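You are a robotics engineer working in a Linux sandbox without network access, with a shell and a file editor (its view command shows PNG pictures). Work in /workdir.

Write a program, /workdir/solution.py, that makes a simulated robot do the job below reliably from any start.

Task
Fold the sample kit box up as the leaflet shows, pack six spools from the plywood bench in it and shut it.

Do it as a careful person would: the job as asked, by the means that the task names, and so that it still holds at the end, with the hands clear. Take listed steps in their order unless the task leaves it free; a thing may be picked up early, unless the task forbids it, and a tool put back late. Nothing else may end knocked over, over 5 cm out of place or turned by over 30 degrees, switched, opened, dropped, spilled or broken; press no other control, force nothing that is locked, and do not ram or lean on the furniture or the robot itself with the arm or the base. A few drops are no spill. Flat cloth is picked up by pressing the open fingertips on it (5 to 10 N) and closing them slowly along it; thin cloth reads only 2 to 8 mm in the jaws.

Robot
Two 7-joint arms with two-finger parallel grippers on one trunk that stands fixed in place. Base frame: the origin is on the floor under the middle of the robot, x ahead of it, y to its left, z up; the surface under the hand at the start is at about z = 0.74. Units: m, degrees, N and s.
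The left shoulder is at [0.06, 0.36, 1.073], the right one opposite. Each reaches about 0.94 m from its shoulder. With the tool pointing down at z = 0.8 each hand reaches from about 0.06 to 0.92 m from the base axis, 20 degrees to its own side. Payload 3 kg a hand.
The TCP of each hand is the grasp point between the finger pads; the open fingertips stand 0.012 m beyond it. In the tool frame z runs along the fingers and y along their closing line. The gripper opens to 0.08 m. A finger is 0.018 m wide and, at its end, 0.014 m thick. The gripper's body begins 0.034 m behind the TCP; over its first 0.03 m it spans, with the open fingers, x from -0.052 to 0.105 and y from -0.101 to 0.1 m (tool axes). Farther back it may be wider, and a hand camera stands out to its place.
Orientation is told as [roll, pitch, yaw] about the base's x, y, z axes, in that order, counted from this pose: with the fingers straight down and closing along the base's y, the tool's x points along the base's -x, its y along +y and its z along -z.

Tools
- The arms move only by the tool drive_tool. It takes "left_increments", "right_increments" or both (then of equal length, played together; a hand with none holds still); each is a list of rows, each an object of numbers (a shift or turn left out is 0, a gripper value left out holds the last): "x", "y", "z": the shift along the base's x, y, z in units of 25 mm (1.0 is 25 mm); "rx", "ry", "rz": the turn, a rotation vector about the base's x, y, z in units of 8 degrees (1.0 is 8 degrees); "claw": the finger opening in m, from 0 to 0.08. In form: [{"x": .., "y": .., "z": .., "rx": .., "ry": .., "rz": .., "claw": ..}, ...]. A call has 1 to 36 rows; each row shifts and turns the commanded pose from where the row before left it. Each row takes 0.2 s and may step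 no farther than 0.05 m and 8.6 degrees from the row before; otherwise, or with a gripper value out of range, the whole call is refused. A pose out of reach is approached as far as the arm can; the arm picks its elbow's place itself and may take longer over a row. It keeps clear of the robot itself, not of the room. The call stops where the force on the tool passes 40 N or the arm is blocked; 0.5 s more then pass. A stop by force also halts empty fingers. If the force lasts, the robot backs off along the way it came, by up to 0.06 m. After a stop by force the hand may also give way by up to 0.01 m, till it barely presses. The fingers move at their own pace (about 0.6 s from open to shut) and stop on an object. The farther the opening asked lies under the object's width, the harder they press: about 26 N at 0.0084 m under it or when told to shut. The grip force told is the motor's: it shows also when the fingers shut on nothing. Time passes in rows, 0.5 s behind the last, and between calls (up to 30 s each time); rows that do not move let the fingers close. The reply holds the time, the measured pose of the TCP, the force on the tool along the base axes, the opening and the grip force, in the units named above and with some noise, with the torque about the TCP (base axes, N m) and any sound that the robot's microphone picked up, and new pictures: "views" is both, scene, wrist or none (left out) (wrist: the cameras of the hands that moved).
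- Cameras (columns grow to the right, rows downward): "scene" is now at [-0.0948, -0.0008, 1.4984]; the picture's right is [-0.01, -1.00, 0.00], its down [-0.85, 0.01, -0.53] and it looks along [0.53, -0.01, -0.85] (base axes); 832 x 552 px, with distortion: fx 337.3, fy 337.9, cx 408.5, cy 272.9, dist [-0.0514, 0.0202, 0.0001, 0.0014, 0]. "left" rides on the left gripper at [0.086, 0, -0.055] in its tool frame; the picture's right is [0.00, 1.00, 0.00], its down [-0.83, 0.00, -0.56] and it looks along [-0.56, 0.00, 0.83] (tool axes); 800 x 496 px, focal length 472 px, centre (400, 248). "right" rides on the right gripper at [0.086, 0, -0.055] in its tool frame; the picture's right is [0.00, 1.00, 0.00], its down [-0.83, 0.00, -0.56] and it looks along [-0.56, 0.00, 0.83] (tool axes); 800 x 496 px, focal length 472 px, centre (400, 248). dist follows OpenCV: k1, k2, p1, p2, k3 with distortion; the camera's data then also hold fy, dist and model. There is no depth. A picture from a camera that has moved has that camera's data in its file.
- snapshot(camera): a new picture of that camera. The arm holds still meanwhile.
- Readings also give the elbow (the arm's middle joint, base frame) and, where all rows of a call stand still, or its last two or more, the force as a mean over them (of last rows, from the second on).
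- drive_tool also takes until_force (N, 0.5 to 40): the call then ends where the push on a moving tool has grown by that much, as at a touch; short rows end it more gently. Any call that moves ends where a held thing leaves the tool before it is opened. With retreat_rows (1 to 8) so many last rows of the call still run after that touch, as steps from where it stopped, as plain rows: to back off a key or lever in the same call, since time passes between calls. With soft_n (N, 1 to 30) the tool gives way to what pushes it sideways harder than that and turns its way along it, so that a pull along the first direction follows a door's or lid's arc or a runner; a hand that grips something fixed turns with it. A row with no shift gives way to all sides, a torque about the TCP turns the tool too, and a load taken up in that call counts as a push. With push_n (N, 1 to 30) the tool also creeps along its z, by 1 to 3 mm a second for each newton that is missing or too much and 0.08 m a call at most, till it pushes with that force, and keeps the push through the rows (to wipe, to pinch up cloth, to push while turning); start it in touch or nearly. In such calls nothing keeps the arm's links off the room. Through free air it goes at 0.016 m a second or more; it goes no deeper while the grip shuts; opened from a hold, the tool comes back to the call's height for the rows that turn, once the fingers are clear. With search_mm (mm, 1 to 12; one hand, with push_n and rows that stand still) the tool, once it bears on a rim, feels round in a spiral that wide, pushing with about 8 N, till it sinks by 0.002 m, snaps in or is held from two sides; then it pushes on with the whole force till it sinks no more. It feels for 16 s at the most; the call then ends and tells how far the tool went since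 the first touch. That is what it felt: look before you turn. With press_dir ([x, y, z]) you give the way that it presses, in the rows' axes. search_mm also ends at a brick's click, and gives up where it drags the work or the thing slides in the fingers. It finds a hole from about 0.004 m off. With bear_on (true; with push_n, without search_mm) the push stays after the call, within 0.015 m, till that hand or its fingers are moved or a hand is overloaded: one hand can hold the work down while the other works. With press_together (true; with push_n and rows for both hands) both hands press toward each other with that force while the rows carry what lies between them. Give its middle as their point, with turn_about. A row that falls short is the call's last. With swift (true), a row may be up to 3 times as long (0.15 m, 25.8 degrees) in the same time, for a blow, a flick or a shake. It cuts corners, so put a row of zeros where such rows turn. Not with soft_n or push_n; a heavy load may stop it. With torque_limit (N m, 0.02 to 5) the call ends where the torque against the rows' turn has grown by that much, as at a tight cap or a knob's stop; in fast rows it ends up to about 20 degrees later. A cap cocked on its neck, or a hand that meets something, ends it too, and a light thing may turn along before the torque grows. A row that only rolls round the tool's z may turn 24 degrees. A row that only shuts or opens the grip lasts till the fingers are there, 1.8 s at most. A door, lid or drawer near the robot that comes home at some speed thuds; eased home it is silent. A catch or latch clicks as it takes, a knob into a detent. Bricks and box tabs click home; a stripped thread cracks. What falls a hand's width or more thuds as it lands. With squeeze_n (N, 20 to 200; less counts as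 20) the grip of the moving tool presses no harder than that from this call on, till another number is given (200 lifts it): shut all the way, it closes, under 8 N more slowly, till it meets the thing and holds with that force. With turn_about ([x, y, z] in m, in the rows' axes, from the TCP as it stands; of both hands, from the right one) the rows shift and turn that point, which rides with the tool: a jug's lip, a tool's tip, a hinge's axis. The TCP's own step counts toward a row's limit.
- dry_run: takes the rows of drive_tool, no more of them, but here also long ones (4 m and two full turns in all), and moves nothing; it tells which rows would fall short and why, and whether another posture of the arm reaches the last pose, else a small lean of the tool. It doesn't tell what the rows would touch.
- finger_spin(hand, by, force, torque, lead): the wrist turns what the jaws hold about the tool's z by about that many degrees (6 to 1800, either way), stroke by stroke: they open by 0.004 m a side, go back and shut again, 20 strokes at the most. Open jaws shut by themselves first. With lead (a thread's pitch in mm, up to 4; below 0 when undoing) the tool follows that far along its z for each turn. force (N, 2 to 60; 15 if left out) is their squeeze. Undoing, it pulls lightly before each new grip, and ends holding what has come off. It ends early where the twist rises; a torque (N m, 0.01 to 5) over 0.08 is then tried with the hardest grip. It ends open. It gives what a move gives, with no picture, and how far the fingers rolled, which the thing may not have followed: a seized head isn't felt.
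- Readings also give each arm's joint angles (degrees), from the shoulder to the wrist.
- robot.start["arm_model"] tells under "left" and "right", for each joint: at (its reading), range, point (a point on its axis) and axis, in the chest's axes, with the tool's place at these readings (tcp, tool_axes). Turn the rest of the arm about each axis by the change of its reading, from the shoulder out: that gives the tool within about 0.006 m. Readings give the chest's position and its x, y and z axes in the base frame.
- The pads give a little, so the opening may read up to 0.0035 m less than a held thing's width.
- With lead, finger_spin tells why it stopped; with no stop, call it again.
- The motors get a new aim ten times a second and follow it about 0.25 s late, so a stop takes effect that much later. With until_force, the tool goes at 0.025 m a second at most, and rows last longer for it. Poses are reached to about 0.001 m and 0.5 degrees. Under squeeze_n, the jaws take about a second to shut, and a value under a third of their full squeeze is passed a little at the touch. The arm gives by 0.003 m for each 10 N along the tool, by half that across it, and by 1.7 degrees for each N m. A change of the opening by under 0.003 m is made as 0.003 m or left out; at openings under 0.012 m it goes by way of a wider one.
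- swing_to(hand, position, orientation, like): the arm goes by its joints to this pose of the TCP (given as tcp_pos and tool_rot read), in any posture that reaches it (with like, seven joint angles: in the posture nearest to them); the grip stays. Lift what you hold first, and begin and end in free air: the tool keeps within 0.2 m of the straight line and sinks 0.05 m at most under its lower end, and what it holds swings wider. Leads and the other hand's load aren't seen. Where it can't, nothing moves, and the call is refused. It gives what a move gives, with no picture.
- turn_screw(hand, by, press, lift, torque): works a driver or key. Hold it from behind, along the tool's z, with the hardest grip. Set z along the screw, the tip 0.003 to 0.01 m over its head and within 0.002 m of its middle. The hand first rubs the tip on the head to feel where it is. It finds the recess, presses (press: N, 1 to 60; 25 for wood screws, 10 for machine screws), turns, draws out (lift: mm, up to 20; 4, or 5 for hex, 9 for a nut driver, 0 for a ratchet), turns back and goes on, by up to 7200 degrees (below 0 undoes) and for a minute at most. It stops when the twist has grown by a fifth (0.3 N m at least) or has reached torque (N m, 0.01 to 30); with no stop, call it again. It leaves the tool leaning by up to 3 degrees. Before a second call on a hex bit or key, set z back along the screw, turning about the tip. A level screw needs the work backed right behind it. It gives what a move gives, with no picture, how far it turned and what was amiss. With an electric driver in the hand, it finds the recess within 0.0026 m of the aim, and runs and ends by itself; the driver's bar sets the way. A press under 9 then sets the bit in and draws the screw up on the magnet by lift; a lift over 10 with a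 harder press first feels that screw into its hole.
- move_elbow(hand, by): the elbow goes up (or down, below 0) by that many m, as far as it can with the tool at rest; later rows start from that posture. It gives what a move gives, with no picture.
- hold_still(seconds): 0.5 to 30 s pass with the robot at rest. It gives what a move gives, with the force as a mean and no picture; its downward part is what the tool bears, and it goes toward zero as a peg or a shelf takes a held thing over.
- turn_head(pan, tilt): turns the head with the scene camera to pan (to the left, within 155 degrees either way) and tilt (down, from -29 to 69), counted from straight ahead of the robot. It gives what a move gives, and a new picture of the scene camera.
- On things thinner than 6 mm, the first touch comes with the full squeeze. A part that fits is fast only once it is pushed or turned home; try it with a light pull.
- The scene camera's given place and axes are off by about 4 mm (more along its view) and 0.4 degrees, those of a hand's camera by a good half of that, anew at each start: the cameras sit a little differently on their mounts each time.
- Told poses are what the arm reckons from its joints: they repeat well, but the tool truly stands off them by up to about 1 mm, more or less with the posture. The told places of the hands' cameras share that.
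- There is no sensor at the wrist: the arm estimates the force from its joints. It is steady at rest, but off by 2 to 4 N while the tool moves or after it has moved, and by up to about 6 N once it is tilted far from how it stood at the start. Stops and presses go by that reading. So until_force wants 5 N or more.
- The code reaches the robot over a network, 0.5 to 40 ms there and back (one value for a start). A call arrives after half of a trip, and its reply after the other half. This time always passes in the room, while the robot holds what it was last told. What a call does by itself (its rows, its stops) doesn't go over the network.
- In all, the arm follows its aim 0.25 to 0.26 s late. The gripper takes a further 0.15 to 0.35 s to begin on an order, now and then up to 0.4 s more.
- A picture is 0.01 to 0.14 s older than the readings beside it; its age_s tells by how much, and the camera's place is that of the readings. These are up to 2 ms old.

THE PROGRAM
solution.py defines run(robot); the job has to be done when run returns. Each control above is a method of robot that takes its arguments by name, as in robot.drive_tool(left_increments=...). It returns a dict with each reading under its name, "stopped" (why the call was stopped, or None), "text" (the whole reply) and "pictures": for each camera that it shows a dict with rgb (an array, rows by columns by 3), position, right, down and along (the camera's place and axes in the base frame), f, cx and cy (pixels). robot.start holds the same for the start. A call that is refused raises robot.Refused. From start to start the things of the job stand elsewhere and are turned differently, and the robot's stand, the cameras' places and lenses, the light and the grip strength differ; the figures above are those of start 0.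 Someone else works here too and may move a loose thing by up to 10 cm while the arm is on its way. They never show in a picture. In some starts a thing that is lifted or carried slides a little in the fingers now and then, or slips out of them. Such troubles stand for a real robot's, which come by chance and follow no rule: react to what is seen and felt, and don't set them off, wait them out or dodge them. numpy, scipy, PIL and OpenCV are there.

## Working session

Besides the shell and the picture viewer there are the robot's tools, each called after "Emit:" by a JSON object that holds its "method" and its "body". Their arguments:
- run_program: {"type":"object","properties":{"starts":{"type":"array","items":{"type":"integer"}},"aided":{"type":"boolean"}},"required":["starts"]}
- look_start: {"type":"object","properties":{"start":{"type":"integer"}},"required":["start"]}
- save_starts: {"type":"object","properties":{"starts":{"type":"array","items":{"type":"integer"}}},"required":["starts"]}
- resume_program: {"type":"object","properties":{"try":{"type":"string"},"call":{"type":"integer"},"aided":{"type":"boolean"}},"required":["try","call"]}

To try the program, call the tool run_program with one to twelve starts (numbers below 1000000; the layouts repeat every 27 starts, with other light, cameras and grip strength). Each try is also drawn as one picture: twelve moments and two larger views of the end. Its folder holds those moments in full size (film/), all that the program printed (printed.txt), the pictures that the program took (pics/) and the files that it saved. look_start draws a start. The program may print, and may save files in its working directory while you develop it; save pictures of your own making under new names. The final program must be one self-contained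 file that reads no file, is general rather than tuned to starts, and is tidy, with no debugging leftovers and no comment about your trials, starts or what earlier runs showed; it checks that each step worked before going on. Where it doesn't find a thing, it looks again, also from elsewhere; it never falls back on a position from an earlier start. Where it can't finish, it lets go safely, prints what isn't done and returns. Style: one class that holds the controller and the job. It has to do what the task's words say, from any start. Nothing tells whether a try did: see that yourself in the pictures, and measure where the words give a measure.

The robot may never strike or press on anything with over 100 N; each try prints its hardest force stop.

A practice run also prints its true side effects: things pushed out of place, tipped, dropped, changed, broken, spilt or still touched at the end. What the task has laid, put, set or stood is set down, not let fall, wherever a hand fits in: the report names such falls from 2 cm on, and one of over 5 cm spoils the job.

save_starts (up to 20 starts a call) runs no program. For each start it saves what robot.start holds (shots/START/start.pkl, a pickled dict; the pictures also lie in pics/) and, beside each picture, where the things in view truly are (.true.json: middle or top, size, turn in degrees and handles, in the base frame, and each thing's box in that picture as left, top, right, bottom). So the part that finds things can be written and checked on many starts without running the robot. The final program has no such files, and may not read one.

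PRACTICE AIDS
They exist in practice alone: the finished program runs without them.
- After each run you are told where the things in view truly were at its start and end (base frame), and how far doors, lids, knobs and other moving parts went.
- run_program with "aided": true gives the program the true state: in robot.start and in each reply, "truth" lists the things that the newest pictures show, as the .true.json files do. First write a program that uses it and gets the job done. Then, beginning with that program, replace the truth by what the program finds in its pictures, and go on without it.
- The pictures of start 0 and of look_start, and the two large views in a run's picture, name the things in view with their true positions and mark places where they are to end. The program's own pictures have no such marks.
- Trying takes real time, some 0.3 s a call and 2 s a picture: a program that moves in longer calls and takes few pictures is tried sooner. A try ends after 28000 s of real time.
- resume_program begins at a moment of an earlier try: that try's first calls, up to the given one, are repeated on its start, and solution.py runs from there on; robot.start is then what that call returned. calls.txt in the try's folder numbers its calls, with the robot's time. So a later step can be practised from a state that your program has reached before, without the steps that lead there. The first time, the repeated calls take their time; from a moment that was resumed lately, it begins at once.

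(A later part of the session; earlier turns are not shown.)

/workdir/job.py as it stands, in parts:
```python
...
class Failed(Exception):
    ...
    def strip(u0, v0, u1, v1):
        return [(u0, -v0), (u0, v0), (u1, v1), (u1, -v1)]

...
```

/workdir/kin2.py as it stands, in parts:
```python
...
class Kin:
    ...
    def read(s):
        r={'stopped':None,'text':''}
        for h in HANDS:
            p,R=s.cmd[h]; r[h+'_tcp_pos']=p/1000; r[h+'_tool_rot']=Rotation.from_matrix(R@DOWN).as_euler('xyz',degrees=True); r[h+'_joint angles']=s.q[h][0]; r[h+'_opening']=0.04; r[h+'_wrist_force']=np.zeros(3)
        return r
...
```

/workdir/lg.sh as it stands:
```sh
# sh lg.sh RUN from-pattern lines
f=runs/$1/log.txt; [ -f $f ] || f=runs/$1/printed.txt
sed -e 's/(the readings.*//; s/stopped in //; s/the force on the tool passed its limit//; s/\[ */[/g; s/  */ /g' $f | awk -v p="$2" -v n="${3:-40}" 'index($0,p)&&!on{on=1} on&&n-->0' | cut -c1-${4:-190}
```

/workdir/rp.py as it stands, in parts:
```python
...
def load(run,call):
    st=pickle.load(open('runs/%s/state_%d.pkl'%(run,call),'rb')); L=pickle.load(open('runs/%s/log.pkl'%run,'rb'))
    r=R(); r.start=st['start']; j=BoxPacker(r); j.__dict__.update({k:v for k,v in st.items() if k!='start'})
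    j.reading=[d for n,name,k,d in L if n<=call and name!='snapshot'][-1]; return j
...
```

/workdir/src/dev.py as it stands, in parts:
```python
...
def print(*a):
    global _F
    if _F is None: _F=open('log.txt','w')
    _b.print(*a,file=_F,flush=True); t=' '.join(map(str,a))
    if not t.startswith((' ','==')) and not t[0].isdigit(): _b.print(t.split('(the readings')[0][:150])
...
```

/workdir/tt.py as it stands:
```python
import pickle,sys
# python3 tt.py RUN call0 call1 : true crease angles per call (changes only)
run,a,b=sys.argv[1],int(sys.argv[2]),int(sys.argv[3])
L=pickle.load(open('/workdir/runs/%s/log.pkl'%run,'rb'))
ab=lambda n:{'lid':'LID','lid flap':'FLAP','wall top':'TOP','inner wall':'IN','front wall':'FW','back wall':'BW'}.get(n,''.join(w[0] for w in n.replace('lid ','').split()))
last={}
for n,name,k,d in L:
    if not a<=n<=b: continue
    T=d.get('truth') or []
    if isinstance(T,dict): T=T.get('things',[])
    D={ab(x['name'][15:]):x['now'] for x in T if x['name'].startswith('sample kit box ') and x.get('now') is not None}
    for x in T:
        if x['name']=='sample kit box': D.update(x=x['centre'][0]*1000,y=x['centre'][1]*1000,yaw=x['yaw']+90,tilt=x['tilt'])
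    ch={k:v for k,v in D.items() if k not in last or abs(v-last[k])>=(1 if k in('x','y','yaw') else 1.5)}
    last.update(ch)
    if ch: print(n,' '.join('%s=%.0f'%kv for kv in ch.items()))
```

```bash
cd /workdir && for s in 61; do echo "#### $s"; sh lg.sh 058_start$s "== rolling" 95 200; done; python3 tt.py 058_start61 100 200
```

```text
#### 61
== rolling the front in (call 122, t232)
 roll_front['right', 0] merits[17]
125 t241 L[49.6 8.4 68.1] F[-1 1 -1] o30.1 R[-181.4 -49.8 79.9] F[-1 1 0] o0.0 
 fit@128 ok 254/297 [579.4 13.8 741.4 4.4] err[0.4 0.8 0.4] t0
129 t246 L[50.7 7. 6.9] F[-7 4 19] o30.2 R[-180.4 -49.6 -1. ] F[1 2 2] o0.0 
130 t247 (l F[-7 4 19]) R[-181.3 -49.5 -0.9] F[1 2 1] o0.0 
131 t249 (l F[-6 3 18]) R[-177.7 -49.7 -0.8] F[-4 1 0] o0.0 
132 t250 (l F[-5 3 18]) R[-177. -50. -1.2] F[-5 1 0] o0.0 
133 t256 (l F[-1 2 16]) R[-121.8 -49.8 82. ] F[-5 -1 4] o0.0 
134 t258 (l F[-1 2 16]) R[-180.4 -49.7 21.9] F[1 1 0] o0.0 
 fit@137 ok*** 140/192 [582.6 14.8 741.4 4.5] err[0.6 0.8 -0.5] t0 FW=20(21)[21/21]
138 t266 (l F[0 1 15]) R[-60.9 -49.6 49.4] F[-4 0 4] o38.9 
139 t268 (l F[0 1 15]) R[-55.3 -49.4 43.7] F[-3 2 6] o40.9 
140 t271 (l F[0 1 15]) R[-60. -49.7 14.5] F[3 1 4] o28.1 
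141 t273 (l F[3 0 14]) R[-66.4 -50.1 13.1] F[-11 -1 7] o9.2 
142 t277 (l F[3 0 13]) R[-66. -49.8 11.3] F[-3 -4 24] o9.2 
143 t281 (l F[2 1 14]) R[-66.4 -49.5 3.9] F[-2 0 12] o9.2 
144 t283 (l F[-1 2 16]) R[-67.2 -49.4 57.8] F[1 1 -3] o25.9 
145 t286 (l F[0 1 15]) R[-62.6 -45. 48.6] F[2 0 14] o0.0 
146 t289 (l F[1 0 14]) R[-60.7 -45.1 47.5] F[4 -1 25] o0.0 
147 t290 (l F[-1 2 16]) R[-65.3 -115. 72.9] F[3 2 0] o0.0 
148 t292 L[51. 6.5 89.5] F[-3 1 -1] o30.1 
rolling the front in: the inner wall's tabs did not click home
149 t296 L[73.9 6.4 135.4] F[-2 0 -2] o40.1 
150 t300 R[-65.5 -126.4 124.6] F[0 1 -2] o10.1 
151 t302 L[10. 249. 239.3] F[-1 1 -1] o40.1 R[-22.8 -248.3 239. ] F[0 1 -2] o10.1 
155 t308 L[16.5 248.4 237.9] F[-1 -1 0] o79.9 R[-22.9 -249.9 238.2] F[1 2 1] o79.7 
 fit@158 ok** 1303/1406 [583.5 16.2 741.4 4.7] err[0.5 1.2 -0.3] t0 FW=40(?)[73/86] TOP=44(38)[135/136] IN=59(65)[171/188]
 spools 6 err[1.2 1.2 2.7 2.7 1.5 6.2] true 6 tilts [0, 0, 0, 0, 0, 0]
 roll_front['right', 1] merits[17]
162 t317 L[50.2 7.7 69.6] F[-2 0 -1] o29.9 R[-77.9 -50.2 87.4] F[2 -1 -2] o79.7 
 fit@165 ok 420/531 [582.2 15. 741.4 4.7] err[-0.8 0. -0.3] t0 !TOP=44(38) !IN=59(65)
166 t322 L[50.9 7.5 6.7] F[-6 4 14] o29.5 R[-77.9 -50.2 17.4] F[1 1 1] o79.7 
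167 t328 (l F[-2 3 14]) R[-53.7 -49.6 37.2] F[-1 2 -2] o42.5 
168 t330 (l F[-1 3 13]) R[-62.3 -49.8 12.5] F[3 0 3] o27.9 
169 t332 (l F[1 2 13]) R[-64.9 -49.5 11.3] F[-3 1 0] o9.0 
170 t336 (l F[1 1 12]) R[-65.2 -49.6 11.2] F[-2 -3 23] o9.0 
171 t340 (l F[1 2 13]) R[-65.1 -49.6 4.3] F[-2 1 11] o9.2 
172 t342 (l F[0 2 13]) R[-65. -49.6 58.7] F[0 1 -1] o26.1 
173 t345 (l F[0 1 13]) R[-63.6 -45.5 47. ] F[1 1 9] o0.0 
174 t348 (l F[1 1 13]) R[-63. -45.5 46.4] F[-2 -2 24] o0.0 
175 t349 (l F[0 3 13]) R[-66.2 -115. 73.9] F[0 1 -2] o0.0 
176 t351 L[52.2 7.2 90.6] F[-1 1 -1] o29.9 
rolling the front in: the inner wall's tabs did not click home
177 t355 L[75.6 7.5 136.6] F[-2 2 -1] o39.8 
178 t359 R[-65.6 -126.5 125.3] F[0 2 -2] o10.1 
179 t361 L[14.9 250.6 239.5] F[0 1 -1] o39.8 R[-19.3 -246.9 239.1] F[1 1 -1] o10.1 
183 t367 L[22.2 250.5 237.8] F[0 1 -1] o79.7 R[-19.3 -247.9 237.6] F[2 2 -2] o79.6 
 fit@186 ok* 1298/1387 [584.9 18.1 741.4 5. ] err[0.9 1.1 0. ] t0 FW=40(?)[75/85] TOP=40(38)[135/135] IN=65(69)[166/180]
 spools 6 err[1.1 2.2 1.1 2.2 0.2 6.2] true 6 tilts [0, 0, 0, 0, 0, 0]
189 t373 swing_to R[-20. -247.1 238.9] F[0 2 -2] o79.6 miss8 
 roll_front['right', 2] merits[17]
190 t376 L[50.3 7.8 69.7] F[-2 2 -1] o30.1 R[-77.3 -49.3 87.5] F[1 0 -2] o79.6 
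 fit@193 ok 428/524 [584.2 17.1 741.4 4.9] err[0.2 0.1 -0.1] t0
194 t380 L[51.2 7.9 6.8] F[-5 1 13] o29.9 R[-77.4 -49.4 18. ] F[0 1 0] o79.6 
195 t386 (l F[-2 3 15]) R[-52.5 -49.2 36.1] F[-2 0 0] o41.9 
196 t388 (l F[-2 2 16]) R[-61.9 -49.3 12.5] F[4 1 0] o27.7 
197 t390 (l F[-1 1 14]) R[-64.7 -49.2 10.9] F[-2 1 1] o8.8 
198 t394 (l F[0 0 13]) R[-64.6 -49.4 10.8] F[-4 0 23] o8.8 
199 t398 (l F[0 1 14]) R[-64.7 -48.8 4.1] F[-1 2 11] o9.2 
200 t400 (l F[-2 2 14]) R[-64.4 -48.7 58.1] F[1 0 -2] o26.1 
201 t403 (l F[-2 1 15]) R[-63.3 -45.4 47.3] F[2 0 10] o0.0 
202 t406 (l F[-1 1 14]) R[-62.7 -45.3 46.6] F[0 -2 25] o0.0 
203 t407 (l F[-2 2 15]) R[-64.7 -115.2 72.6] F[2 2 0] o0.0 
204 t409 L[52.3 7.2 89.8] F[-1 1 -2] o30.1 
rolling the front in: the inner wall's tabs did not click home
205 t413 L[75. 6.6 136. ] F[-2 1 -2] o40.1 
206 t417 R[-64.3 -124.7 123.6] F[2 1 -2] o10.1 
207 t419 L[16.2 249.9 238.8] F[-1 0 -1] o40.1 R[-20.7 -245.7 238.9] F[2 1 -2] o10.1 
211 t425 L[21.9 249.5 237.9] F[-2 1 1] o79.9 R[-20.7 -247.9 238.4] F[1 2 -1] o79.7 
 fit@214 ok* 1274/1377 [587. 20.9 741.4 5.4] err[1. 1.9 -0.6] t0 FW=41(?)[73/81] TOP=37(38)[137/137] IN=70(70)[158/179]
 spools 6 err[2.7 1.9 2.7 2.7 0.9 6.9] true 6 tilts [0, 0, 0, 0, 0, 0]
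217 t432 swing_to R[-21.6 -246.8 238.4] F[1 1 -1] o79.7 miss7 
 roll_front['right', 3] merits[17]
218 t434 L[50.8 8.5 69.2] F[-1 1 -1] o30.1 R[-77.9 -49.8 87. ] F[1 0 -1] o79.7 
 fit@221 ok 425/515 [586.4 19.6 741.4 5.3] err[0.4 0.6 -0.7] t0
222 t439 L[50.9 7.8 6.8] F[-8 5 14] o29.9 R[-77.7 -49.6 17.4] F[0 0 2] o79.7 
223 t445 (l F[-3 3 16]) R[-53.2 -49.5 36.5] F[-1 3 1] o42.8 
224 t447 (l F[-3 1 15]) R[-62.8 -50.1 11.9] F[5 0 2] o28.3 
225 t449 (l F[-1 1 14]) R[-65. -49.5 11.2] F[-3 -1 1] o8.8 
226 t453 (l F[0 1 13]) R[-65.2 -49.3 11. ] F[-3 -4 24] o8.8 
227 t457 (l F[-1 2 14]) R[-65.2 -49.2 4.6] F[2 1 11] o9.0 
228 t459 (l F[-3 2 15]) R[-65.4 -49.6 58.4] F[1 1 -1] o25.9 
229 t462 (l F[-2 1 14]) R[-62.9 -45.1 47.6] F[2 0 11] o0.0 
230 t465 (l F[-1 1 14]) R[-61.6 -45.1 46.9] F[2 -2 24] o0.0 
231 t466 (l F[-3 2 15]) R[-65.5 -114.7 73.5] F[0 1 -2] o0.0 
232 t468 L[52.1 8.2 89.3] F[-2 0 0] o30.1 
rolling the front in: the inner wall's tabs did not click home
233 t472 L[75.2 8. 135.4] F[-2 0 -1] o40.1 
234 t476 R[-66.3 -125.5 123.9] F[0 1 -2] o10.1 
235 t478 L[17.6 250.6 239. ] F[-2 1 -1] o40.1 R[-23.3 -245.3 238.4] F[1 1 -2] o10.1 
239 t483 L[23.8 249.7 237.7] F[0 -1 0] o79.9 R[-22. -248. 237.9] F[1 0 -1] o79.9 
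 fit@242 ok* 1278/1374 [589. 23.3 741.4 5.6] err[1. 1.3 -0.4] t0 FW=41(?)[75/81] TOP=36(38)[137/137] IN=71(71)[159/178]
 spools 6 err[3.1 2.3 2. 3.1 1.3 7.4] true 6 tilts [0, 0, 0, 0, 0, 0]
Not done: rolling the front in, and all that follows it.
100 ls=85 rs=87 rfe=-13 lbe=87 rbe=-13 lfe=86 lw=0 rw=0 x=578 y=13 yaw=5 tilt=0
102 LID=0 BW=-0 FLAP=0
107 rbe=0 rs=91 x=579
108 rbe=149
110 rbe=86 rs=86
111 rfe=1 TOP=-0 FW=0 IN=-0
112 rfe=150 rs=90
113 yaw=4
114 rfe=86 rs=86
129 y=14 yaw=5
130 x=580
132 x=581
133 IN=13 TOP=14 FW=51 x=582
134 IN=-0 TOP=-0 FW=21
138 rfe=98 TOP=72 IN=15 FW=91 lfe=98 x=583
139 IN=25
140 rfe=90 IN=84 FW=88 TOP=69 lfe=89
141 IN=111 FW=90 rs=88 ls=88 x=584
143 y=15
144 rfe=87 IN=68 TOP=39 FW=59 lfe=86 x=583
145 rfe=90 IN=81 TOP=43 FW=43 lfe=90
146 rfe=94 FW=45 lfe=94
147 rfe=86 IN=65 TOP=38 FW=41 lfe=86
166 lbe=86 ls=91 y=17
167 rfe=89 IN=73 TOP=42 FW=83 ls=87 x=584 y=16 yaw=6
168 IN=102 FW=88 TOP=58 ls=89
169 FW=90 IN=117 TOP=63 x=585 y=17
170 y=16
171 IN=115 TOP=65
172 rfe=87 IN=69 TOP=38 FW=52 ls=87 x=584 y=17 yaw=5
173 rfe=90 IN=86 TOP=43 FW=35 rs=90 ls=90
174 rfe=95
175 rfe=86 rs=88 IN=69 TOP=38
176 ls=87 FW=41
194 y=19
195 rfe=89 IN=75 TOP=41 FW=84 x=586 yaw=6
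196 IN=104 FW=88 TOP=56 ls=89
197 FW=91 IN=119 TOP=60 x=587
199 IN=114 TOP=66
200 rfe=87 IN=71 TOP=38 FW=52 ls=87 x=586
```

```bash
cd /workdir && cat > tmp/fr.py <<'EOF'
import pickle,sys,re,os,numpy as np
for run in sys.argv[1:]:
    txt=open('runs/%s/log.txt'%run).read()
    i=txt.find('== rolling'); k=txt.find('==',i+5)
    lines=txt[i:k].split('\n')
    L={n:(name,kk,d) for n,name,kk,d in pickle.load(open('runs/%s/log.pkl'%run,'rb'))}
    print('##',run,[l.strip() for l in lines if 'roll_front' in l or 'fit@' in l][:2])
    for l in lines:
        m=re.match(r' *(\d+) t',l)
        if not m: continue
        n=int(m[1]); name,kk,d=L[n]
        T=d.get('truth') or []
        if isinstance(T,dict): T=T.get('things',[])
        D={x['name'][15:]:x.get('now') for x in T if x['name'].startswith('sample kit box ')}
        b=[x for x in T if x['name']=='sample kit box']
        if (D.get('inner wall') or 0)>60 and (D.get('front wall') or 0)>70 and name=='drive_tool':
            l=re.sub(r'\(the readings.*','',l); l=re.sub(r' +',' ',l).replace('[ ','[')
            print(l[:110],'| FW %.0f TOP %.0f IN %.0f'%(D.get('front wall',0),D.get('wall top',0),D.get('inner wall',0)), 'x%.1f'%(b[0]['centre'][0]*1000) if b else '')
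EOF
python3 tmp/fr.py 058_start54 058_start56 058_start57 058_start58 058_start59 058_start33 058_start61 058_start63 058_start64 058_start65 058_start66 058_start82 | cut -c1-170 | awk '/^##/{n=0} n++<9'
```

```text
## 058_start54 ["roll_front['right', 0] merits[17]", 'fit@138 ok 272/292 [397.6 -22.9 740.6   5.7] err[ 0.6  0.1 -0.3] t0']
156 t280 (l F[3 1 24]) R[-66.7 -51. 13.6] F[-13 -4 8] o9.0  | FW 91 TOP 70 IN 110 x406.0
157 t285 (l F[3 1 24]) R[-66.7 -51. 7.9] F[-1 -2 24] o9.4 heard: click, click  | FW 90 TOP 80 IN 100 x406.0
158 t287 (l F[3 1 24]) R[-67.6 -51.7 58. ] F[1 -2 -2] o26.4  | FW 89 TOP 80 IN 99 x406.0
159 t290 (l F[3 1 24]) R[-64.6 -45.1 47.6] F[-1 -2 17] o0.0  | FW 91 TOP 84 IN 95 x406.0
160 t292 (l F[3 0 24]) R[-64.5 -45.2 47.1] F[-1 -1 27] o0.0  | FW 91 TOP 89 IN 90 x406.0
161 t294 (l F[2 1 24]) R[-66.5 -115.9 73.1] F[2 -1 -1] o0.0  | FW 89 TOP 89 IN 90 x406.0
162 t295 L[47.4 3.8 89.6] F[1 1 0] o29.8  | FW 89 TOP 89 IN 90 x405.0
## 058_start56 ["roll_front['left', 0] merits[-10, 17]", 'fit@134 ok 223/235 [ 489.7 -128.5  740.1   16.3] err[0.7 0.5 0.3] t0']
146 t275 L[-59.7 50.6 12.8] F[3 -1 5] o27.4 (r F[0 -1 20])  | FW 88 TOP 77 IN 77 x493.0
147 t277 L[-67. 50.8 13.4] F[-9 2 8] o9.0 (r F[4 -1 16])  | FW 90 TOP 69 IN 111 x494.0
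148 t282 L[-66.8 50.1 11.6] F[-3 7 27] o9.4 (r F[4 -2 16])  | FW 90 TOP 71 IN 109 x494.0
149 t285 L[-66.8 49.2 5.1] F[0 0 15] o9.0 (r F[4 -1 16])  | FW 90 TOP 73 IN 108 x494.0
172 t330 (l F[2 2 17]) R[-53.2 -50.1 36.1] F[-1 -1 -1] o42.1  | FW 84 TOP 47 IN 70 x495.0
173 t332 (l F[2 2 16]) R[-62.6 -50.1 12.5] F[0 -3 1] o27.4  | FW 88 TOP 62 IN 97 x494.0
174 t334 (l F[2 2 15]) R[-64.8 -50.4 10.8] F[-5 -2 -1] o9.0  | FW 90 TOP 69 IN 111 x496.0
175 t338 (l F[3 1 14]) R[-65. -49.7 9.9] F[-5 -3 27] o9.4  | FW 90 TOP 70 IN 110 x496.0
## 058_start57 ["roll_front['right', 0] merits[17]", 'fit@139 ok 251/278 [496.   27.3 740.5   1.8] err[-0.  -0.7 -0.2] t0']
154 t279 (l F[4 1 15]) R[-66.3 -50.2 12.7] F[-11 -1 6] o15.2  | FW 91 TOP 73 IN 96 x501.0
155 t281 (l F[4 1 16]) R[-68.9 -50.4 12.3] F[-1 0 5] o9.0  | FW 90 TOP 73 IN 107 x502.0
156 t285 (l F[4 1 15]) R[-68.9 -49.8 8.3] F[0 1 23] o9.3 heard: click, click  | FW 90 TOP 80 IN 100 x502.0
157 t287 (l F[3 1 16]) R[-69.5 -50.3 57.9] F[1 -1 0] o26.4  | FW 89 TOP 80 IN 99 x502.0
158 t290 (l F[3 1 16]) R[-64.2 -45.8 47.6] F[0 -3 18] o0.0  | FW 90 TOP 83 IN 96 x502.0
159 t292 (l F[4 1 15]) R[-63.6 -45.6 46.9] F[-1 -4 26] o0.0  | FW 91 TOP 88 IN 91 x502.0
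160 t294 (l F[3 2 16]) R[-65.7 -115.2 72.9] F[0 -1 0] o0.0  | FW 89 TOP 88 IN 91 x502.0
161 t295 L[46.3 3.4 89.3] F[-1 -1 -2] o30.4  | FW 89 TOP 88 IN 91 x501.0
## 058_start58 ["roll_front['right', 0] merits[17]", 'fit@140 ok 270/321 [401.7 -41.6 740.5   4.3] err[ 0.7 -0.6  0.3] t0']
156 t286 (l F[2 1 24]) R[-63.2 -50.9 12.4] F[-10 0 6] o18.6  | FW 91 TOP 80 IN 84 x408.0
157 t288 (l F[4 0 23]) R[-67.7 -51.1 13. ] F[-12 0 8] o9.1  | FW 91 TOP 73 IN 107 x409.0
158 t292 (l F[4 0 23]) R[-67.5 -51.2 7.7] F[-7 1 25] o9.4 heard: click, click  | FW 90 TOP 81 IN 100 x409.0
159 t294 (l F[4 1 24]) R[-67.6 -52.3 57.5] F[0 1 0] o26.3  | FW 89 TOP 80 IN 99 x409.0
160 t298 (l F[4 0 23]) R[-63.6 -46. 47.9] F[-2 1 18] o0.0  | FW 91 TOP 84 IN 95 x409.0
161 t300 (l F[4 0 23]) R[-63.4 -45.8 47. ] F[-4 2 28] o0.0  | FW 91 TOP 90 IN 89 x409.0
162 t301 (l F[3 1 24]) R[-65. -116. 72.9] F[1 1 2] o0.0  | FW 89 TOP 90 IN 89 x409.0
163 t303 L[46.8 4.6 88.5] F[1 0 1] o29.6  | FW 89 TOP 90 IN 89 x409.0
## 058_start59 ["roll_front['right', 0] merits[17]", 'fit@132 ok 296/351 [420.3  -0.3 740.8  19.7] err[ 0.3 -0.3 -0.3] t0']
146 t270 (l F[-1 -1 26]) R[-60. -49.8 13.4] F[2 1 8] o26.9  | FW 88 TOP 90 IN 64 x424.0
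147 t272 (l F[0 -1 26]) R[-63.2 -50. 13. ] F[-9 2 5] o17.0  | FW 91 TOP 76 IN 89 x424.0
148 t274 (l F[0 -1 26]) R[-66.5 -50.3 12.8] F[-8 0 7] o9.2  | FW 90 TOP 74 IN 107 x425.0
149 t278 (l F[1 -2 25]) R[-66.3 -50.2 11.5] F[-10 2 33] o9.2 heard: click, click  | FW 91 TOP 80 IN 101 x425.0
150 t280 (l F[0 -1 26]) R[-65.8 -50. 58.4] F[1 1 -1] o26.2  | FW 89 TOP 78 IN 100 x425.0
151 t283 (l F[0 -1 26]) R[-63.2 -44.4 47.8] F[0 -1 13] o0.0  | FW 90 TOP 79 IN 100 x425.0
152 t285 (l F[1 -2 25]) R[-62.7 -44.6 46.6] F[-1 2 29] o0.0  | FW 91 TOP 88 IN 91 x425.0
153 t287 (l F[0 0 27]) R[-64. -115.2 73.6] F[2 2 -2] o0.0  | FW 89 TOP 88 IN 91 x425.0
## 058_start33 ["roll_front['right', 0] merits[17]", 'fit@137 ok 252/292 [378.7  11.6 740.7  15.1] err[ 0.7 -1.4  0.1] t0']
179 t324 (l F[1 0 26]) R[-63. -50. 13.2] F[-3 -2 6] o21.7  | FW 90 TOP 92 IN 66 x386.0
180 t326 (l F[1 0 27]) R[-65.1 -50.1 14.1] F[-2 -1 6] o17.0  | FW 90 TOP 79 IN 86 x386.0
181 t328 (l F[1 0 26]) R[-68.7 -49.8 14.2] F[-8 -3 10] o9.9  | FW 91 TOP 69 IN 109 x386.0
182 t332 (l F[1 0 26]) R[-69.3 -49.7 9.7] F[-6 -2 28] o9.3 heard: click, click  | FW 90 TOP 81 IN 99 x386.0
183 t334 (l F[1 0 26]) R[-69.3 -49.3 58.7] F[1 -1 -1] o26.4  | FW 89 TOP 81 IN 98 x386.0
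184 t337 (l F[1 0 26]) R[-64.4 -44.1 47.1] F[-1 2 16] o0.0  | FW 91 TOP 82 IN 97 x386.0
185 t340 (l F[1 0 26]) R[-64.2 -44.3 46.1] F[-4 2 29] o0.0  | FW 91 TOP 91 IN 88 x386.0
186 t341 (l F[1 1 28]) R[-66.2 -114.4 73.4] F[1 -1 -2] o0.0  | FW 89 TOP 92 IN 88 x386.0
## 058_start61 ["roll_front['right', 0] merits[17]", 'fit@128 ok 254/297 [579.4  13.8 741.4   4.4] err[0.4 0.8 0.4] t0']
140 t271 (l F[0 1 15]) R[-60. -49.7 14.5] F[3 1 4] o28.1  | FW 88 TOP 69 IN 84 x583.0
141 t273 (l F[3 0 14]) R[-66.4 -50.1 13.1] F[-11 -1 7] o9.2  | FW 90 TOP 69 IN 111 x584.0
142 t277 (l F[3 0 13]) R[-66. -49.8 11.3] F[-3 -4 24] o9.2  | FW 90 TOP 68 IN 112 x584.0
143 t281 (l F[2 1 14]) R[-66.4 -49.5 3.9] F[-2 0 12] o9.2  | FW 90 TOP 69 IN 111 x584.0
167 t328 (l F[-2 3 14]) R[-53.7 -49.6 37.2] F[-1 2 -2] o42.5  | FW 83 TOP 42 IN 73 x584.0
168 t330 (l F[-1 3 13]) R[-62.3 -49.8 12.5] F[3 0 3] o27.9  | FW 88 TOP 58 IN 102 x584.0
169 t332 (l F[1 2 13]) R[-64.9 -49.5 11.3] F[-3 1 0] o9.0  | FW 90 TOP 63 IN 117 x585.0
170 t336 (l F[1 1 12]) R[-65.2 -49.6 11.2] F[-2 -3 23] o9.0  | FW 90 TOP 63 IN 117 x585.0
## 058_start63 ["roll_front['left', 0] merits[11, 17]", 'fit@138 ok 235/270 [ 447.4 -104.7  740.8    2.2] err[-0.6  0.3 -0.8] t0']
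152 t282 L[-62.2 49.9 13.1] F[2 3 6] o21.5 (r F[1 0 24])  | FW 90 TOP 91 IN 68 x450.0
153 t284 L[-64.6 49.9 13.5] F[0 -1 8] o15.9 (r F[1 0 23])  | FW 90 TOP 75 IN 92 x450.0
154 t286 L[-68. 49.7 13.4] F[-3 0 10] o9.3 (r F[2 1 23])  | FW 90 TOP 75 IN 106 x450.0
155 t290 L[-68. 49.3 10.4] F[-1 1 28] o9.3 (r F[2 1 22]) heard: click, click  | FW 90 TOP 80 IN 100 x451.0
156 t292 L[-68.7 49.8 57.1] F[3 0 1] o26.4 (r F[1 0 23])  | FW 89 TOP 80 IN 99 x450.0
157 t295 L[-65. 44.8 47.5] F[1 3 16] o0.0 (r F[2 1 23])  | FW 91 TOP 83 IN 96 x450.0
158 t297 L[-64.7 44.8 46.8] F[1 3 27] o0.0 (r F[2 1 23])  | FW 91 TOP 90 IN 89 x450.0
159 t299 L[-66.3 114.7 72. ] F[2 -1 2] o0.0 (r F[1 -1 23])  | FW 89 TOP 90 IN 89 x450.0
## 058_start64 ["roll_front['left', 0] merits[17]", 'fit@139 ok 274/293 [424.  -43.9 740.3  -8. ] err[ 1.   0.1 -0. ] t0']
152 t270 L[-64.3 51. 13.2] F[-13 5 7] o15.4 (r F[3 -1 20])  | FW 91 TOP 73 IN 96 x427.0
153 t272 L[-66.4 50.9 12.6] F[-3 5 2] o9.0 (r F[4 -1 19])  | FW 90 TOP 74 IN 107 x428.0
154 t276 L[-66.4 50.6 8.3] F[-6 4 21] o9.2 (r F[5 -1 19]) heard: click, click  | FW 90 TOP 80 IN 100 x428.0
155 t278 L[-66.4 50.9 58.1] F[0 1 -1] o26.2 (r F[4 -2 20])  | FW 89 TOP 80 IN 99 x428.0
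156 t281 L[-63.6 45. 48. ] F[-2 2 18] o0.0 (r F[4 -1 19])  | FW 91 TOP 85 IN 94 x428.0
157 t283 L[-63.3 45. 47.3] F[-5 2 30] o0.0 (r F[4 -1 19])  | FW 91 TOP 91 IN 88 x428.0
158 t284 L[-65.1 115.2 73. ] F[0 2 1] o0.0 (r F[4 -2 21])  | FW 89 TOP 91 IN 88 x428.0
159 t287 R[53.4 -4. 89.4] F[0 0 -1] o30.1  | FW 89 TOP 91 IN 88 x428.0
## 058_start65 ["roll_front['left', 0] merits[-22, 17]", 'fit@136 ok 273/319 [382.  -88.2 740.5  10.6] err[ 1.   0.8 -0.4] t0']
150 t286 L[-64. 49.4 13.2] F[-4 2 5] o17.3 (r F[1 -1 23])  | FW 91 TOP 78 IN 88 x385.0
151 t288 L[-68.3 49.2 13.6] F[-4 2 8] o9.2 (r F[1 -1 23])  | FW 90 TOP 74 IN 106 x385.0
152 t292 L[-68.6 49.1 9. ] F[0 3 22] o9.2 (r F[1 -1 23]) heard: click, click  | FW 90 TOP 81 IN 99 x385.0
153 t295 L[-69.4 49.4 57.4] F[-1 0 -1] o26.2 (r F[1 -1 24])  | FW 89 TOP 81 IN 98 x385.0
154 t298 L[-65.1 44.6 47.7] F[-1 3 18] o0.0 (r F[1 -1 23])  | FW 91 TOP 86 IN 93 x385.0
155 t300 L[-64.9 45. 47.1] F[-2 3 27] o0.0 (r F[1 -1 23])  | FW 91 TOP 91 IN 88 x385.0
156 t302 L[-66. 115.1 72.1] F[-1 0 -2] o0.0 (r F[0 -2 24])  | FW 89 TOP 92 IN 87 x385.0
157 t303 R[50.9 -5.5 89.3] F[-2 2 -3] o29.6  | FW 89 TOP 92 IN 87 x385.0
## 058_start66 ["roll_front['left', 0] merits[17]", 'fit@139 ok 256/275 [432.  -54.  741.3 -12.8] err[ 1.  -0.   0.2] t0']
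154 t284 L[-64.6 50.1 12.9] F[-7 3 7] o18.6 (r F[4 2 18])  | FW 91 TOP 81 IN 81 x434.0
155 t286 L[-68.8 50.1 13.5] F[-8 2 12] o9.6 (r F[5 2 18])  | FW 91 TOP 69 IN 109 x434.0
156 t290 L[-69.3 49.7 8.8] F[-5 3 27] o9.3 (r F[5 1 18]) heard: click, click  | FW 90 TOP 81 IN 100 x434.0
157 t292 L[-69.6 49.9 57.5] F[1 0 1] o26.4 (r F[4 1 19])  | FW 89 TOP 80 IN 98 x434.0
158 t295 L[-64.3 45.3 46.6] F[-1 1 14] o0.0 (r F[4 2 19])  | FW 90 TOP 82 IN 97 x434.0
159 t298 L[-63.7 45.2 45.4] F[-4 2 28] o0.0 (r F[5 2 18])  | FW 91 TOP 92 IN 87 x434.0
160 t299 L[-64.9 114.9 72.7] F[-1 -1 2] o0.0 (r F[4 0 20])  | FW 89 TOP 92 IN 87 x434.0
161 t300 R[50.8 -6.1 89.3] F[2 1 0] o30.4  | FW 89 TOP 92 IN 87 x434.0
## 058_start82 ["roll_front['right', 0] merits[17]", 'fit@140 ok 256/291 [499.9  44.8 740.6   6.8] err[ 0.9 -0.2 -0.2] t0']
153 t270 (l F[4 0 16]) R[-66.7 -49.4 13.5] F[-15 -4 11] o8.9  | FW 90 TOP 70 IN 110 x504.0
154 t274 (l F[4 0 16]) R[-66.7 -48.7 9.3] F[-4 -4 24] o9.3 heard: click, click  | FW 90 TOP 81 IN 100 x504.0
155 t276 (l F[3 0 16]) R[-67.3 -48.4 57.2] F[-2 1 -2] o26.2  | FW 89 TOP 80 IN 99 x504.0
156 t279 (l F[3 0 17]) R[-64.6 -44.3 47.5] F[-3 -4 14] o0.0  | FW 90 TOP 82 IN 97 x504.0
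157 t282 (l F[3 0 16]) R[-64. -44.5 46.8] F[-4 -6 26] o0.0  | FW 91 TOP 89 IN 90 x504.0
```

```bash
cd /workdir && cat > tmp/fr2.py <<'EOF'
import pickle,sys,re,os,numpy as np
for run in sys.argv[1:]:
    txt=open('runs/%s/log.txt'%run).read()
    i=txt.find('== rolling'); k=txt.find('==',i+5)
    lines=txt[i:k].split('\n')
    L={n:(name,kk,d) for n,name,kk,d in pickle.load(open('runs/%s/log.pkl'%run,'rb'))}
    print('##',run); c=0
    for l in lines:
        m=re.match(r' *(\d+) t',l)
        if not m: continue
        n=int(m[1]); name,kk,d=L[n]
        T=d.get('truth') or []
        if isinstance(T,dict): T=T.get('things',[])
        D={x['name'][15:]:x.get('now') for x in T if x['name'].startswith('sample kit box ')}
        if (D.get('front wall') or 0)>70 and name=='drive_tool':
            l=re.sub(r'\(the readings.*','',l); l=re.sub(r'\([lr] F.*?\)','',l); l=re.sub(r' +',' ',l).replace('[ ','[')
            print(l[:70],'| FW %.1f TOP %.1f IN %.1f'%(D.get('front wall',0),D.get('wall top',0),D.get('inner wall',0)),[D.get(x) for x in ('left side','right side','left front ear','right front ear')])
            c+=1
            if c==3: break
EOF
python3 tmp/fr2.py 058_start54 058_start56 058_start57 058_start58 058_start59 058_start33 058_start61 058_start63 058_start64 058_start65 058_start66 058_start82 053_start7 053_start2 054_start34 054_start29| cut -c1-170
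```

```text
## 058_start54
153 t275 R[-62. -50.2 48.9] F[-2 -2 4] o39.8  | FW 90.8 TOP 77.2 IN 11.5 [87.5, 87.5, 95.3, None]
154 t276 R[-56.7 -50.6 42.6] F[1 -1 4] o39.9  | FW 90.8 TOP 87.4 IN 11.3 [88.8, 88.8, 95.4, None]
155 t279 R[-61.6 -51. 12.8] F[5 0 5] o27.7  | FW 90.6 TOP 98.3 IN 54.7 [90.7, 90.7, 92.3, None]
## 058_start56
144 t270 L[-62.6 50.4 49.8] F[-6 1 7] o38.9  | FW 91.0 TOP 72.2 IN 15.5 [None, 86.4, None, 100.1]
145 t272 L[-56.5 49.9 44.3] F[-4 0 10] o41.4  | FW 91.0 TOP 74.8 IN 22.8 [None, 87.2, None, 99.4]
146 t275 L[-59.7 50.6 12.8] F[3 -1 5] o27.4  | FW 87.8 TOP 77.2 IN 76.7 [None, 87.6, None, 89.4]
## 058_start57
151 t272 R[-62.2 -50.5 49. ] F[-2 0 4] o39.4  | FW 90.9 TOP 76.1 IN 12.9 [87.5, 87.1, 95.6, 96.4]
152 t274 R[-56.1 -50.2 42.2] F[0 2 4] o42.2  | FW 90.8 TOP 84.7 IN 14.1 [88.5, 88.7, 95.5, 96.5]
153 t277 R[-61.5 -50.2 12.4] F[3 1 3] o28.5  | FW 88.3 TOP 93.6 IN 58.4 [89.3, 89.5, 89.9, 89.5]
## 058_start58
153 t280 R[-61. -50.6 48.5] F[-4 0 6] o39.1  | FW 90.9 TOP 77.3 IN 12.3 [88.4, 87.1, 95.1, None]
154 t281 R[-55.1 -50.5 41.9] F[-3 1 7] o41.9  | FW 90.8 TOP 86.4 IN 13.1 [88.8, 89.0, 94.8, None]
155 t284 R[-60.6 -50.9 12.9] F[2 1 6] o27.9  | FW 88.3 TOP 96.1 IN 56.1 [89.7, 89.9, 89.9, None]
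## 058_start59
144 t266 R[-60.2 -50. 49.2] F[-3 -1 6] o39.8  | FW 90.9 TOP 75.1 IN 12.6 [86.7, 86.4, 97.5, None]
145 t268 R[-54.9 -50. 44.1] F[-3 2 8] o39.8  | FW 91.0 TOP 79.8 IN 15.9 [87.7, 87.8, 97.9, None]
146 t270 R[-60. -49.8 13.4] F[2 1 8] o26.9  | FW 88.3 TOP 89.9 IN 63.7 [88.8, 89.1, 89.9, None]
## 058_start33
176 t319 R[-62.8 -49.6 49.1] F[-4 -1 5] o38.7  | FW 91.0 TOP 71.2 IN 16.9 [88.2, 85.5, 100.5, None]
177 t320 R[-56.9 -49.7 43. ] F[-2 0 6] o41.2  | FW 91.0 TOP 80.8 IN 16.8 [88.3, 88.3, 99.3, None]
178 t323 R[-61.3 -50.2 12.9] F[2 -2 4] o28.2  | FW 90.7 TOP 98.4 IN 52.8 [90.8, 90.8, 92.4, None]
## 058_start61
138 t266 R[-60.9 -49.6 49.4] F[-4 0 4] o38.9  | FW 90.9 TOP 72.1 IN 14.9 [86.0, 86.1, 97.7, 97.6]
139 t268 R[-55.3 -49.4 43.7] F[-3 2 6] o40.9  | FW 91.0 TOP 72.3 IN 24.7 [86.4, 86.5, 98.3, 98.3]
140 t271 R[-60. -49.7 14.5] F[3 1 4] o28.1  | FW 87.8 TOP 68.6 IN 83.5 [86.7, 87.1, 89.4, 89.5]
## 058_start63
149 t276 L[-62.1 49.2 49.1] F[0 -1 5] o39.7  | FW 91.0 TOP 75.8 IN 12.5 [None, 88.7, None, 98.1]
150 t277 L[-56.1 49.4 43.4] F[0 -1 6] o40.0  | FW 90.9 TOP 84.5 IN 12.8 [None, 88.7, None, 97.4]
151 t280 L[-60.7 50.2 12.9] F[7 0 5] o28.4  | FW 90.7 TOP 98.5 IN 53.4 [None, 91.3, None, 92.5]
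## 058_start64
149 t265 L[-60.6 50.3 48.7] F[-4 2 4] o39.6  | FW 90.9 TOP 78.9 IN 10.6 [87.4, 87.8, None, 96.1]
150 t266 L[-55.1 50.3 42.6] F[-4 3 6] o42.1  | FW 90.9 TOP 85.0 IN 14.2 [88.8, 88.5, None, 95.7]
151 t269 L[-60.6 50.9 13. ] F[2 1 3] o26.0  | FW 89.7 TOP 97.8 IN 56.2 [90.3, 90.3, None, 91.2]
## 058_start65
145 t277 L[-60.5 49.1 49.3] F[-4 0 2] o39.4  | FW 90.9 TOP 76.3 IN 12.4 [None, 87.3, None, None]
146 t278 L[-54.8 49.3 42.8] F[-3 0 4] o42.2  | FW 90.9 TOP 82.8 IN 15.9 [None, 88.3, None, 96.2]
147 t282 L[-59.4 49.4 14.1] F[1 1 -2] o27.9 STOP stopped in row 12 (le | FW 89.9 TOP 97.5 IN 52.2 [None, 90.3, None, 91.2]
## 058_start66
149 t275 L[-61.3 50.2 47.9] F[-4 2 6] o39.4  | FW 90.8 TOP 76.5 IN 11.7 [87.0, 89.0, None, 94.8]
150 t276 L[-55.6 50.1 41.8] F[-3 2 6] o41.8  | FW 90.9 TOP 85.9 IN 11.2 [88.9, 89.0, None, 96.1]
151 t280 L[-61. 50.2 13.8] F[1 0 2] o27.0 STOP stopped in row 12 (left | FW 90.3 TOP 97.5 IN 52.1 [90.1, 90.4, None, 91.6]
## 058_start82
150 t263 R[-61.4 -49.3 49. ] F[-6 -1 2] o39.6  | FW 91.0 TOP 75.3 IN 12.9 [None, 86.4, None, 99.1]
151 t265 R[-55.8 -49.1 42.4] F[-4 -2 3] o42.1  | FW 90.9 TOP 86.7 IN 11.0 [None, 89.2, None, 97.4]
152 t268 R[-60.6 -49.6 12.8] F[2 -1 3] o27.1  | FW 90.0 TOP 97.9 IN 54.3 [None, 90.3, None, 91.0]
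## 053_start7
136 t254 R[-61.3 -50.5 49. ] F[-3 0 4] o39.6  | FW 91.0 TOP 73.4 IN 14.2 [86.3, 86.0, 98.9, 98.9]
137 t255 R[-55.4 -50.1 44.1] F[-3 0 7] o39.6  | FW 91.0 TOP 75.1 IN 21.6 [87.0, 87.0, 98.6, 98.6]
138 t258 R[-60.2 -50.5 13.5] F[3 0 3] o27.6  | FW 89.9 TOP 97.3 IN 53.6 [90.0, 90.0, 90.3, 89.6]
## 053_start2
144 t267 L[-62.5 49.6 49.4] F[-3 1 7] o39.6  | FW 90.9 TOP 75.5 IN 13.2 [None, 86.8, None, 97.4]
145 t268 L[-56.3 49.2 44.1] F[-2 0 9] o39.6  | FW 91.0 TOP 80.1 IN 17.1 [None, 87.9, None, 97.6]
146 t271 L[-60.7 50.2 12.9] F[4 0 5] o28.1  | FW 89.2 TOP 96.7 IN 55.5 [None, 90.0, None, 90.8]
## 054_start34
140 t258 R[-61.5 -50.5 49.5] F[-3 0 4] o39.3  | FW 91.0 TOP 74.6 IN 13.0 [86.5, 86.3, 98.0, 98.6]
141 t260 R[-56.3 -50.3 43.2] F[-2 0 7] o41.6  | FW 91.0 TOP 78.4 IN 18.8 [87.6, 87.7, 98.1, 98.4]
142 t263 R[-61.8 -51.4 12.6] F[1 0 3] o27.4  | FW 87.8 TOP 83.0 IN 70.5 [88.3, 88.5, 89.4, 89.4]
## 054_start29
148 t273 L[-61.6 50. 50.2] F[-5 0 6] o39.6  | FW 91.0 TOP 72.0 IN 15.3 [None, 86.5, None, 99.6]
149 t274 L[-56. 49.7 44.9] F[-7 0 11] o39.6  | FW 91.0 TOP 75.3 IN 21.3 [None, 87.0, None, 98.6]
150 t277 L[-60.3 50.5 13.3] F[3 -1 7] o27.7  | FW 88.2 TOP 79.6 IN 73.6 [None, 87.8, None, 89.8]
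```

```bash
cd /workdir && grep -n "STOP" runs/058_start*/log.txt | grep -v "left the tool" | grep -v "until\|touch\|grown" | sed -e 's/(the readings.*//; s/stopped in //; s/the force on the tool passed its limit//; s/\[ */[/g; s/  */ /g; s/runs.058_start//; s/.log.txt//' | cut -c1-200 | head -50
```

```text
33:9: 20 t17 L[-0.1 50.2 3.4] F[1 1 3] o0.0 STOP row 13 (left hand): the force on the tool changed by as much as was asked; the commanded pose now lies on the row's line, as far along as the tool got
33:17: 29 t34 L[-0.1 153.4 0. ] F[0 1 2] o0.0 R[-0.1 -50.6 4.4] F[2 -3 1] o49.9 STOP row 21 (left hand): at 40 N 
33:36: 56 t87 L[0.2 49.7 4.3] F[0 -1 2] o49.9 R[-0.9 -153.8 0.1] F[1 -1 0] o0.0 STOP row 20 (right hand): at 40 N 
33:39: 59 t92 R[0.2 -151. 0.5] F[0 -1 -1] o0.0 STOP row 7 (right hand): at 40 N 
33:94:138 t252 L[51.1 7.6 7.2] F[0 1 3] o30.1 R[-181.2 -49.1 0.2] F[2 0 -1] o0.0 STOP row 23 (right hand): at 40 N 
33:95:139 t253 L[51. 7.7 7.3] F[1 0 2] o30.1 R[-181.1 -49.2 -0.6] F[0 -2 -2] o0.0 STOP row 1 (right hand): at 40 N 
33:96:140 t255 L[51.2 7.5 7.3] F[0 1 2] o30.1 R[-181.3 -50.8 -0.3] F[0 -1 -1] o0.0 STOP row 10 (right hand): at 40 N 
33:97:141 t257 L[51.2 7.6 7.3] F[0 0 2] o30.1 R[-181.4 -49.9 -0.5] F[0 -2 0] o0.0 STOP row 5 (right hand): at 40 N 
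33:98:142 t258 L[51.3 7.6 7.3] F[-1 1 2] o30.1 R[-181.1 -50.1 -0.3] F[1 -1 0] o0.0 STOP row 6 (right hand): at 40 N 
33:109:160 t289 L[51.2 7.1 7.3] F[3 1 7] o29.5 R[-181.8 -50.1 -0.3] F[-13 -2 11] o5.9 STOP row 23 (right hand): at 40 N 
33:110:161 t291 L[50.8 7.3 7.2] F[0 -1 2] o29.5 R[-180.8 -50.3 -0.6] F[0 0 -1] o0.0 STOP row 6 (right hand): at 40 N 
33:114:165 t297 R[-176.2 -50.4 -0.6] F[0 -1 -1] o0.0 STOP row 3 (right hand): at 40 N 
33:218:318 t594 L[27.3 51.8 13.7] F[0 0 0] o43.1 STOP row 10 (left hand): the force on the tool changed by as much as was asked; the commanded pose now lies on the row's line, as far along as the tool
33:231:340 t629 L[-22.9 51.8 13.2] F[0 0 2] o43.1 STOP row 10 (left hand): the force on the tool changed by as much as was asked; the commanded pose now lies on the row's line, as far along as the too
33:244:362 t667 R[-22.6 -52.8 14.1] F[1 0 0] o43.1 STOP row 10 (right hand): the force on the tool changed by as much as was asked; the commanded pose now lies on the row's line, as far along as the t
33:257:381 t703 R[27.4 -52.8 14.2] F[0 -2 0] o43.1 STOP row 10 (right hand): the force on the tool changed by as much as was asked; the commanded pose now lies on the row's line, as far along as the t
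33:271:406 t744 R[-21.8 -0.6 14.2] F[0 -1 0] o42.8 STOP row 10 (right hand): the force on the tool changed by as much as was asked; the commanded pose now lies on the row's line, as far along as the t
33:297:445 t803 L[26.6 -0. 13.9] F[-1 0 2] o43.1 STOP row 10 (left hand): the force on the tool changed by as much as was asked; the commanded pose now lies on the row's line, as far along as the tool
54:9: 20 t17 L[-0. 50.1 3.3] F[2 0 0] o0.0 STOP row 13 (left hand): the force on the tool changed by as much as was asked; the commanded pose now lies on the row's line, as far along as the tool got
54:91:141 t251 R[-179.9 -49.7 -0.2] F[0 0 1] o9.9 STOP row 5 (right hand): at 40 N 
54:93:143 t254 R[-178.7 -49.7 -0.4] F[0 1 1] o0.0 STOP row 4 (right hand): at 40 N 
54:198:285 t544 R[-23.3 -52. 13.8] F[0 0 1] o42.8 STOP row 10 (right hand): the force on the tool changed by as much as was asked; the commanded pose now lies on the row's line, as far along as the to
54:223:320 t599 L[27.5 51.4 14.1] F[2 0 0] o42.8 STOP row 10 (left hand): the force on the tool changed by as much as was asked; the commanded pose now lies on the row's line, as far along as the tool
54:236:339 t631 R[26.8 -51.8 14.3] F[-1 -2 0] o42.7 STOP row 10 (right hand): the force on the tool changed by as much as was asked; the commanded pose now lies on the row's line, as far along as the 
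54:261:379 t698 L[-22.6 51.9 13.5] F[2 0 -1] o42.8 STOP row 10 (left hand): the force on the tool changed by as much as was asked; the commanded pose now lies on the row's line, as far along as the to
54:274:398 t726 L[-22.2 -0.6 14. ] F[2 0 -2] o42.8 STOP row 10 (left hand): the force on the tool changed by as much as was asked; the commanded pose now lies on the row's line, as far along as the to
54:287:420 t762 R[26.8 0. 14.1] F[0 -2 0] o42.8 STOP row 10 (right hand): the force on the tool changed by as much as was asked; the commanded pose now lies on the row's line, as far along as the tool
56:9: 20 t18 L[0.1 49.9 2.8] F[0 0 2] o0.0 STOP row 15 (left hand): the force on the tool changed by as much as was asked; the commanded pose now lies on the row's line, as far along as the tool got
56:213:301 t596 L[-22.9 51.6 14. ] F[1 0 3] o42.8 STOP row 10 (left hand): the force on the tool changed by as much as was asked; the commanded pose now lies on the row's line, as far along as the too
56:226:320 t626 R[-22.6 -51.6 14.1] F[-1 0 2] o42.8 STOP row 10 (right hand): the force on the tool changed by as much as was asked; the commanded pose now lies on the row's line, as far along as the 
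56:239:339 t657 L[26.9 51.6 14.1] F[2 -1 1] o42.8 STOP row 10 (left hand): the force on the tool changed by as much as was asked; the commanded pose now lies on the row's line, as far along as the too
56:252:361 t694 R[27.3 -52. 14.5] F[-1 -1 0] o42.8 STOP row 10 (right hand): the force on the tool changed by as much as was asked; the commanded pose now lies on the row's line, as far along as the t
56:266:386 t735 R[-23.2 -0.1 14.3] F[-1 0 2] o42.8 STOP row 10 (right hand): the force on the tool changed by as much as was asked; the commanded pose now lies on the row's line, as far along as the t
56:280:405 t768 L[27.3 0.2 18.6] F[2 0 2] o42.5 STOP row 10 (left hand): the force on the tool changed by as much as was asked; the commanded pose now lies on the row's line, as far along as the tool 
57:9: 20 t17 L[0.2 50.3 3.2] F[0 1 -1] o0.0 STOP row 14 (left hand): the force on the tool changed by as much as was asked; the commanded pose now lies on the row's line, as far along as the tool got
57:92:140 t247 L[51.5 7.7 7.3] F[1 0 -2] o30.4 R[-181.5 -49.7 -0.2] F[0 0 1] o9.6 STOP row 22 (right hand): at 40 N 
57:195:290 t548 R[27.2 -51.5 13.6] F[0 0 2] o43.1 STOP row 10 (right hand): the force on the tool changed by as much as was asked; the commanded pose now lies on the row's line, as far along as the to
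57:209:311 t584 R[-23.1 -52. 14. ] F[0 -1 0] o43.1 STOP row 10 (right hand): the force on the tool changed by as much as was asked; the commanded pose now lies on the row's line, as far along as the t
57:222:333 t621 L[-23.4 51.4 13.9] F[0 -1 0] o42.8 STOP row 10 (left hand): the force on the tool changed by as much as was asked; the commanded pose now lies on the row's line, as far along as the to
57:235:352 t651 L[26.6 52. 13.9] F[-1 0 0] o43.1 STOP row 10 (left hand): the force on the tool changed by as much as was asked; the commanded pose now lies on the row's line, as far along as the tool
57:248:371 t682 R[-22.8 -0.3 13.9] F[3 -1 2] o42.8 STOP row 10 (right hand): the force on the tool changed by as much as was asked; the commanded pose now lies on the row's line, as far along as the t
57:261:390 t714 L[26.8 0.1 14.7] F[0 1 1] o42.8 STOP row 10 (left hand): the force on the tool changed by as much as was asked; the commanded pose now lies on the row's line, as far along as the tool 
57:272:407 t747 L[-76.8 86.6 51.8] F[0 1 -1] o9.9 STOP row 4 (left hand): at 40 N 
58:9: 20 t17 L[-0.4 49.7 3.2] F[1 0 1] o0.0 STOP row 15 (left hand): the force on the tool changed by as much as was asked; the commanded pose now lies on the row's line, as far along as the tool got
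58:17: 29 t34 L[-1.2 154.1 -0. ] F[1 -1 1] o0.0 R[0.5 -50.1 5. ] F[1 2 2] o50.1 STOP row 20 (left hand): at 40 N 
58:90:141 t254 L[50.4 7.9 7.2] F[2 0 4] o29.6 R[-181.3 -50.2 -0.1] F[-3 0 0] o7.2 STOP row 21 (right hand): at 40 N 
58:191:285 t548 L[26.7 52.1 14.9] F[1 0 0] o42.8 STOP row 10 (left hand): the force on the tool changed by as much as was asked; the commanded pose now lies on the row's line, as far along as the tool
58:204:307 t582 R[-22.9 -51.7 13.9] F[0 0 2] o43.0 STOP row 10 (right hand): the force on the tool changed by as much as was asked; the commanded pose now lies on the row's line, as far along as the t
58:217:329 t618 L[-22.1 52.2 14. ] F[1 -1 1] o42.9 STOP row 10 (left hand): the force on the tool changed by as much as was asked; the commanded pose now lies on the row's line, as far along as the to
58:230:348 t655 L[27.1 -51.6 14.2] F[0 0 0] o42.9 STOP row 10 (left hand): the force on the tool changed by as much as was asked; the commanded pose now lies on the row's line, as far along as the too
```

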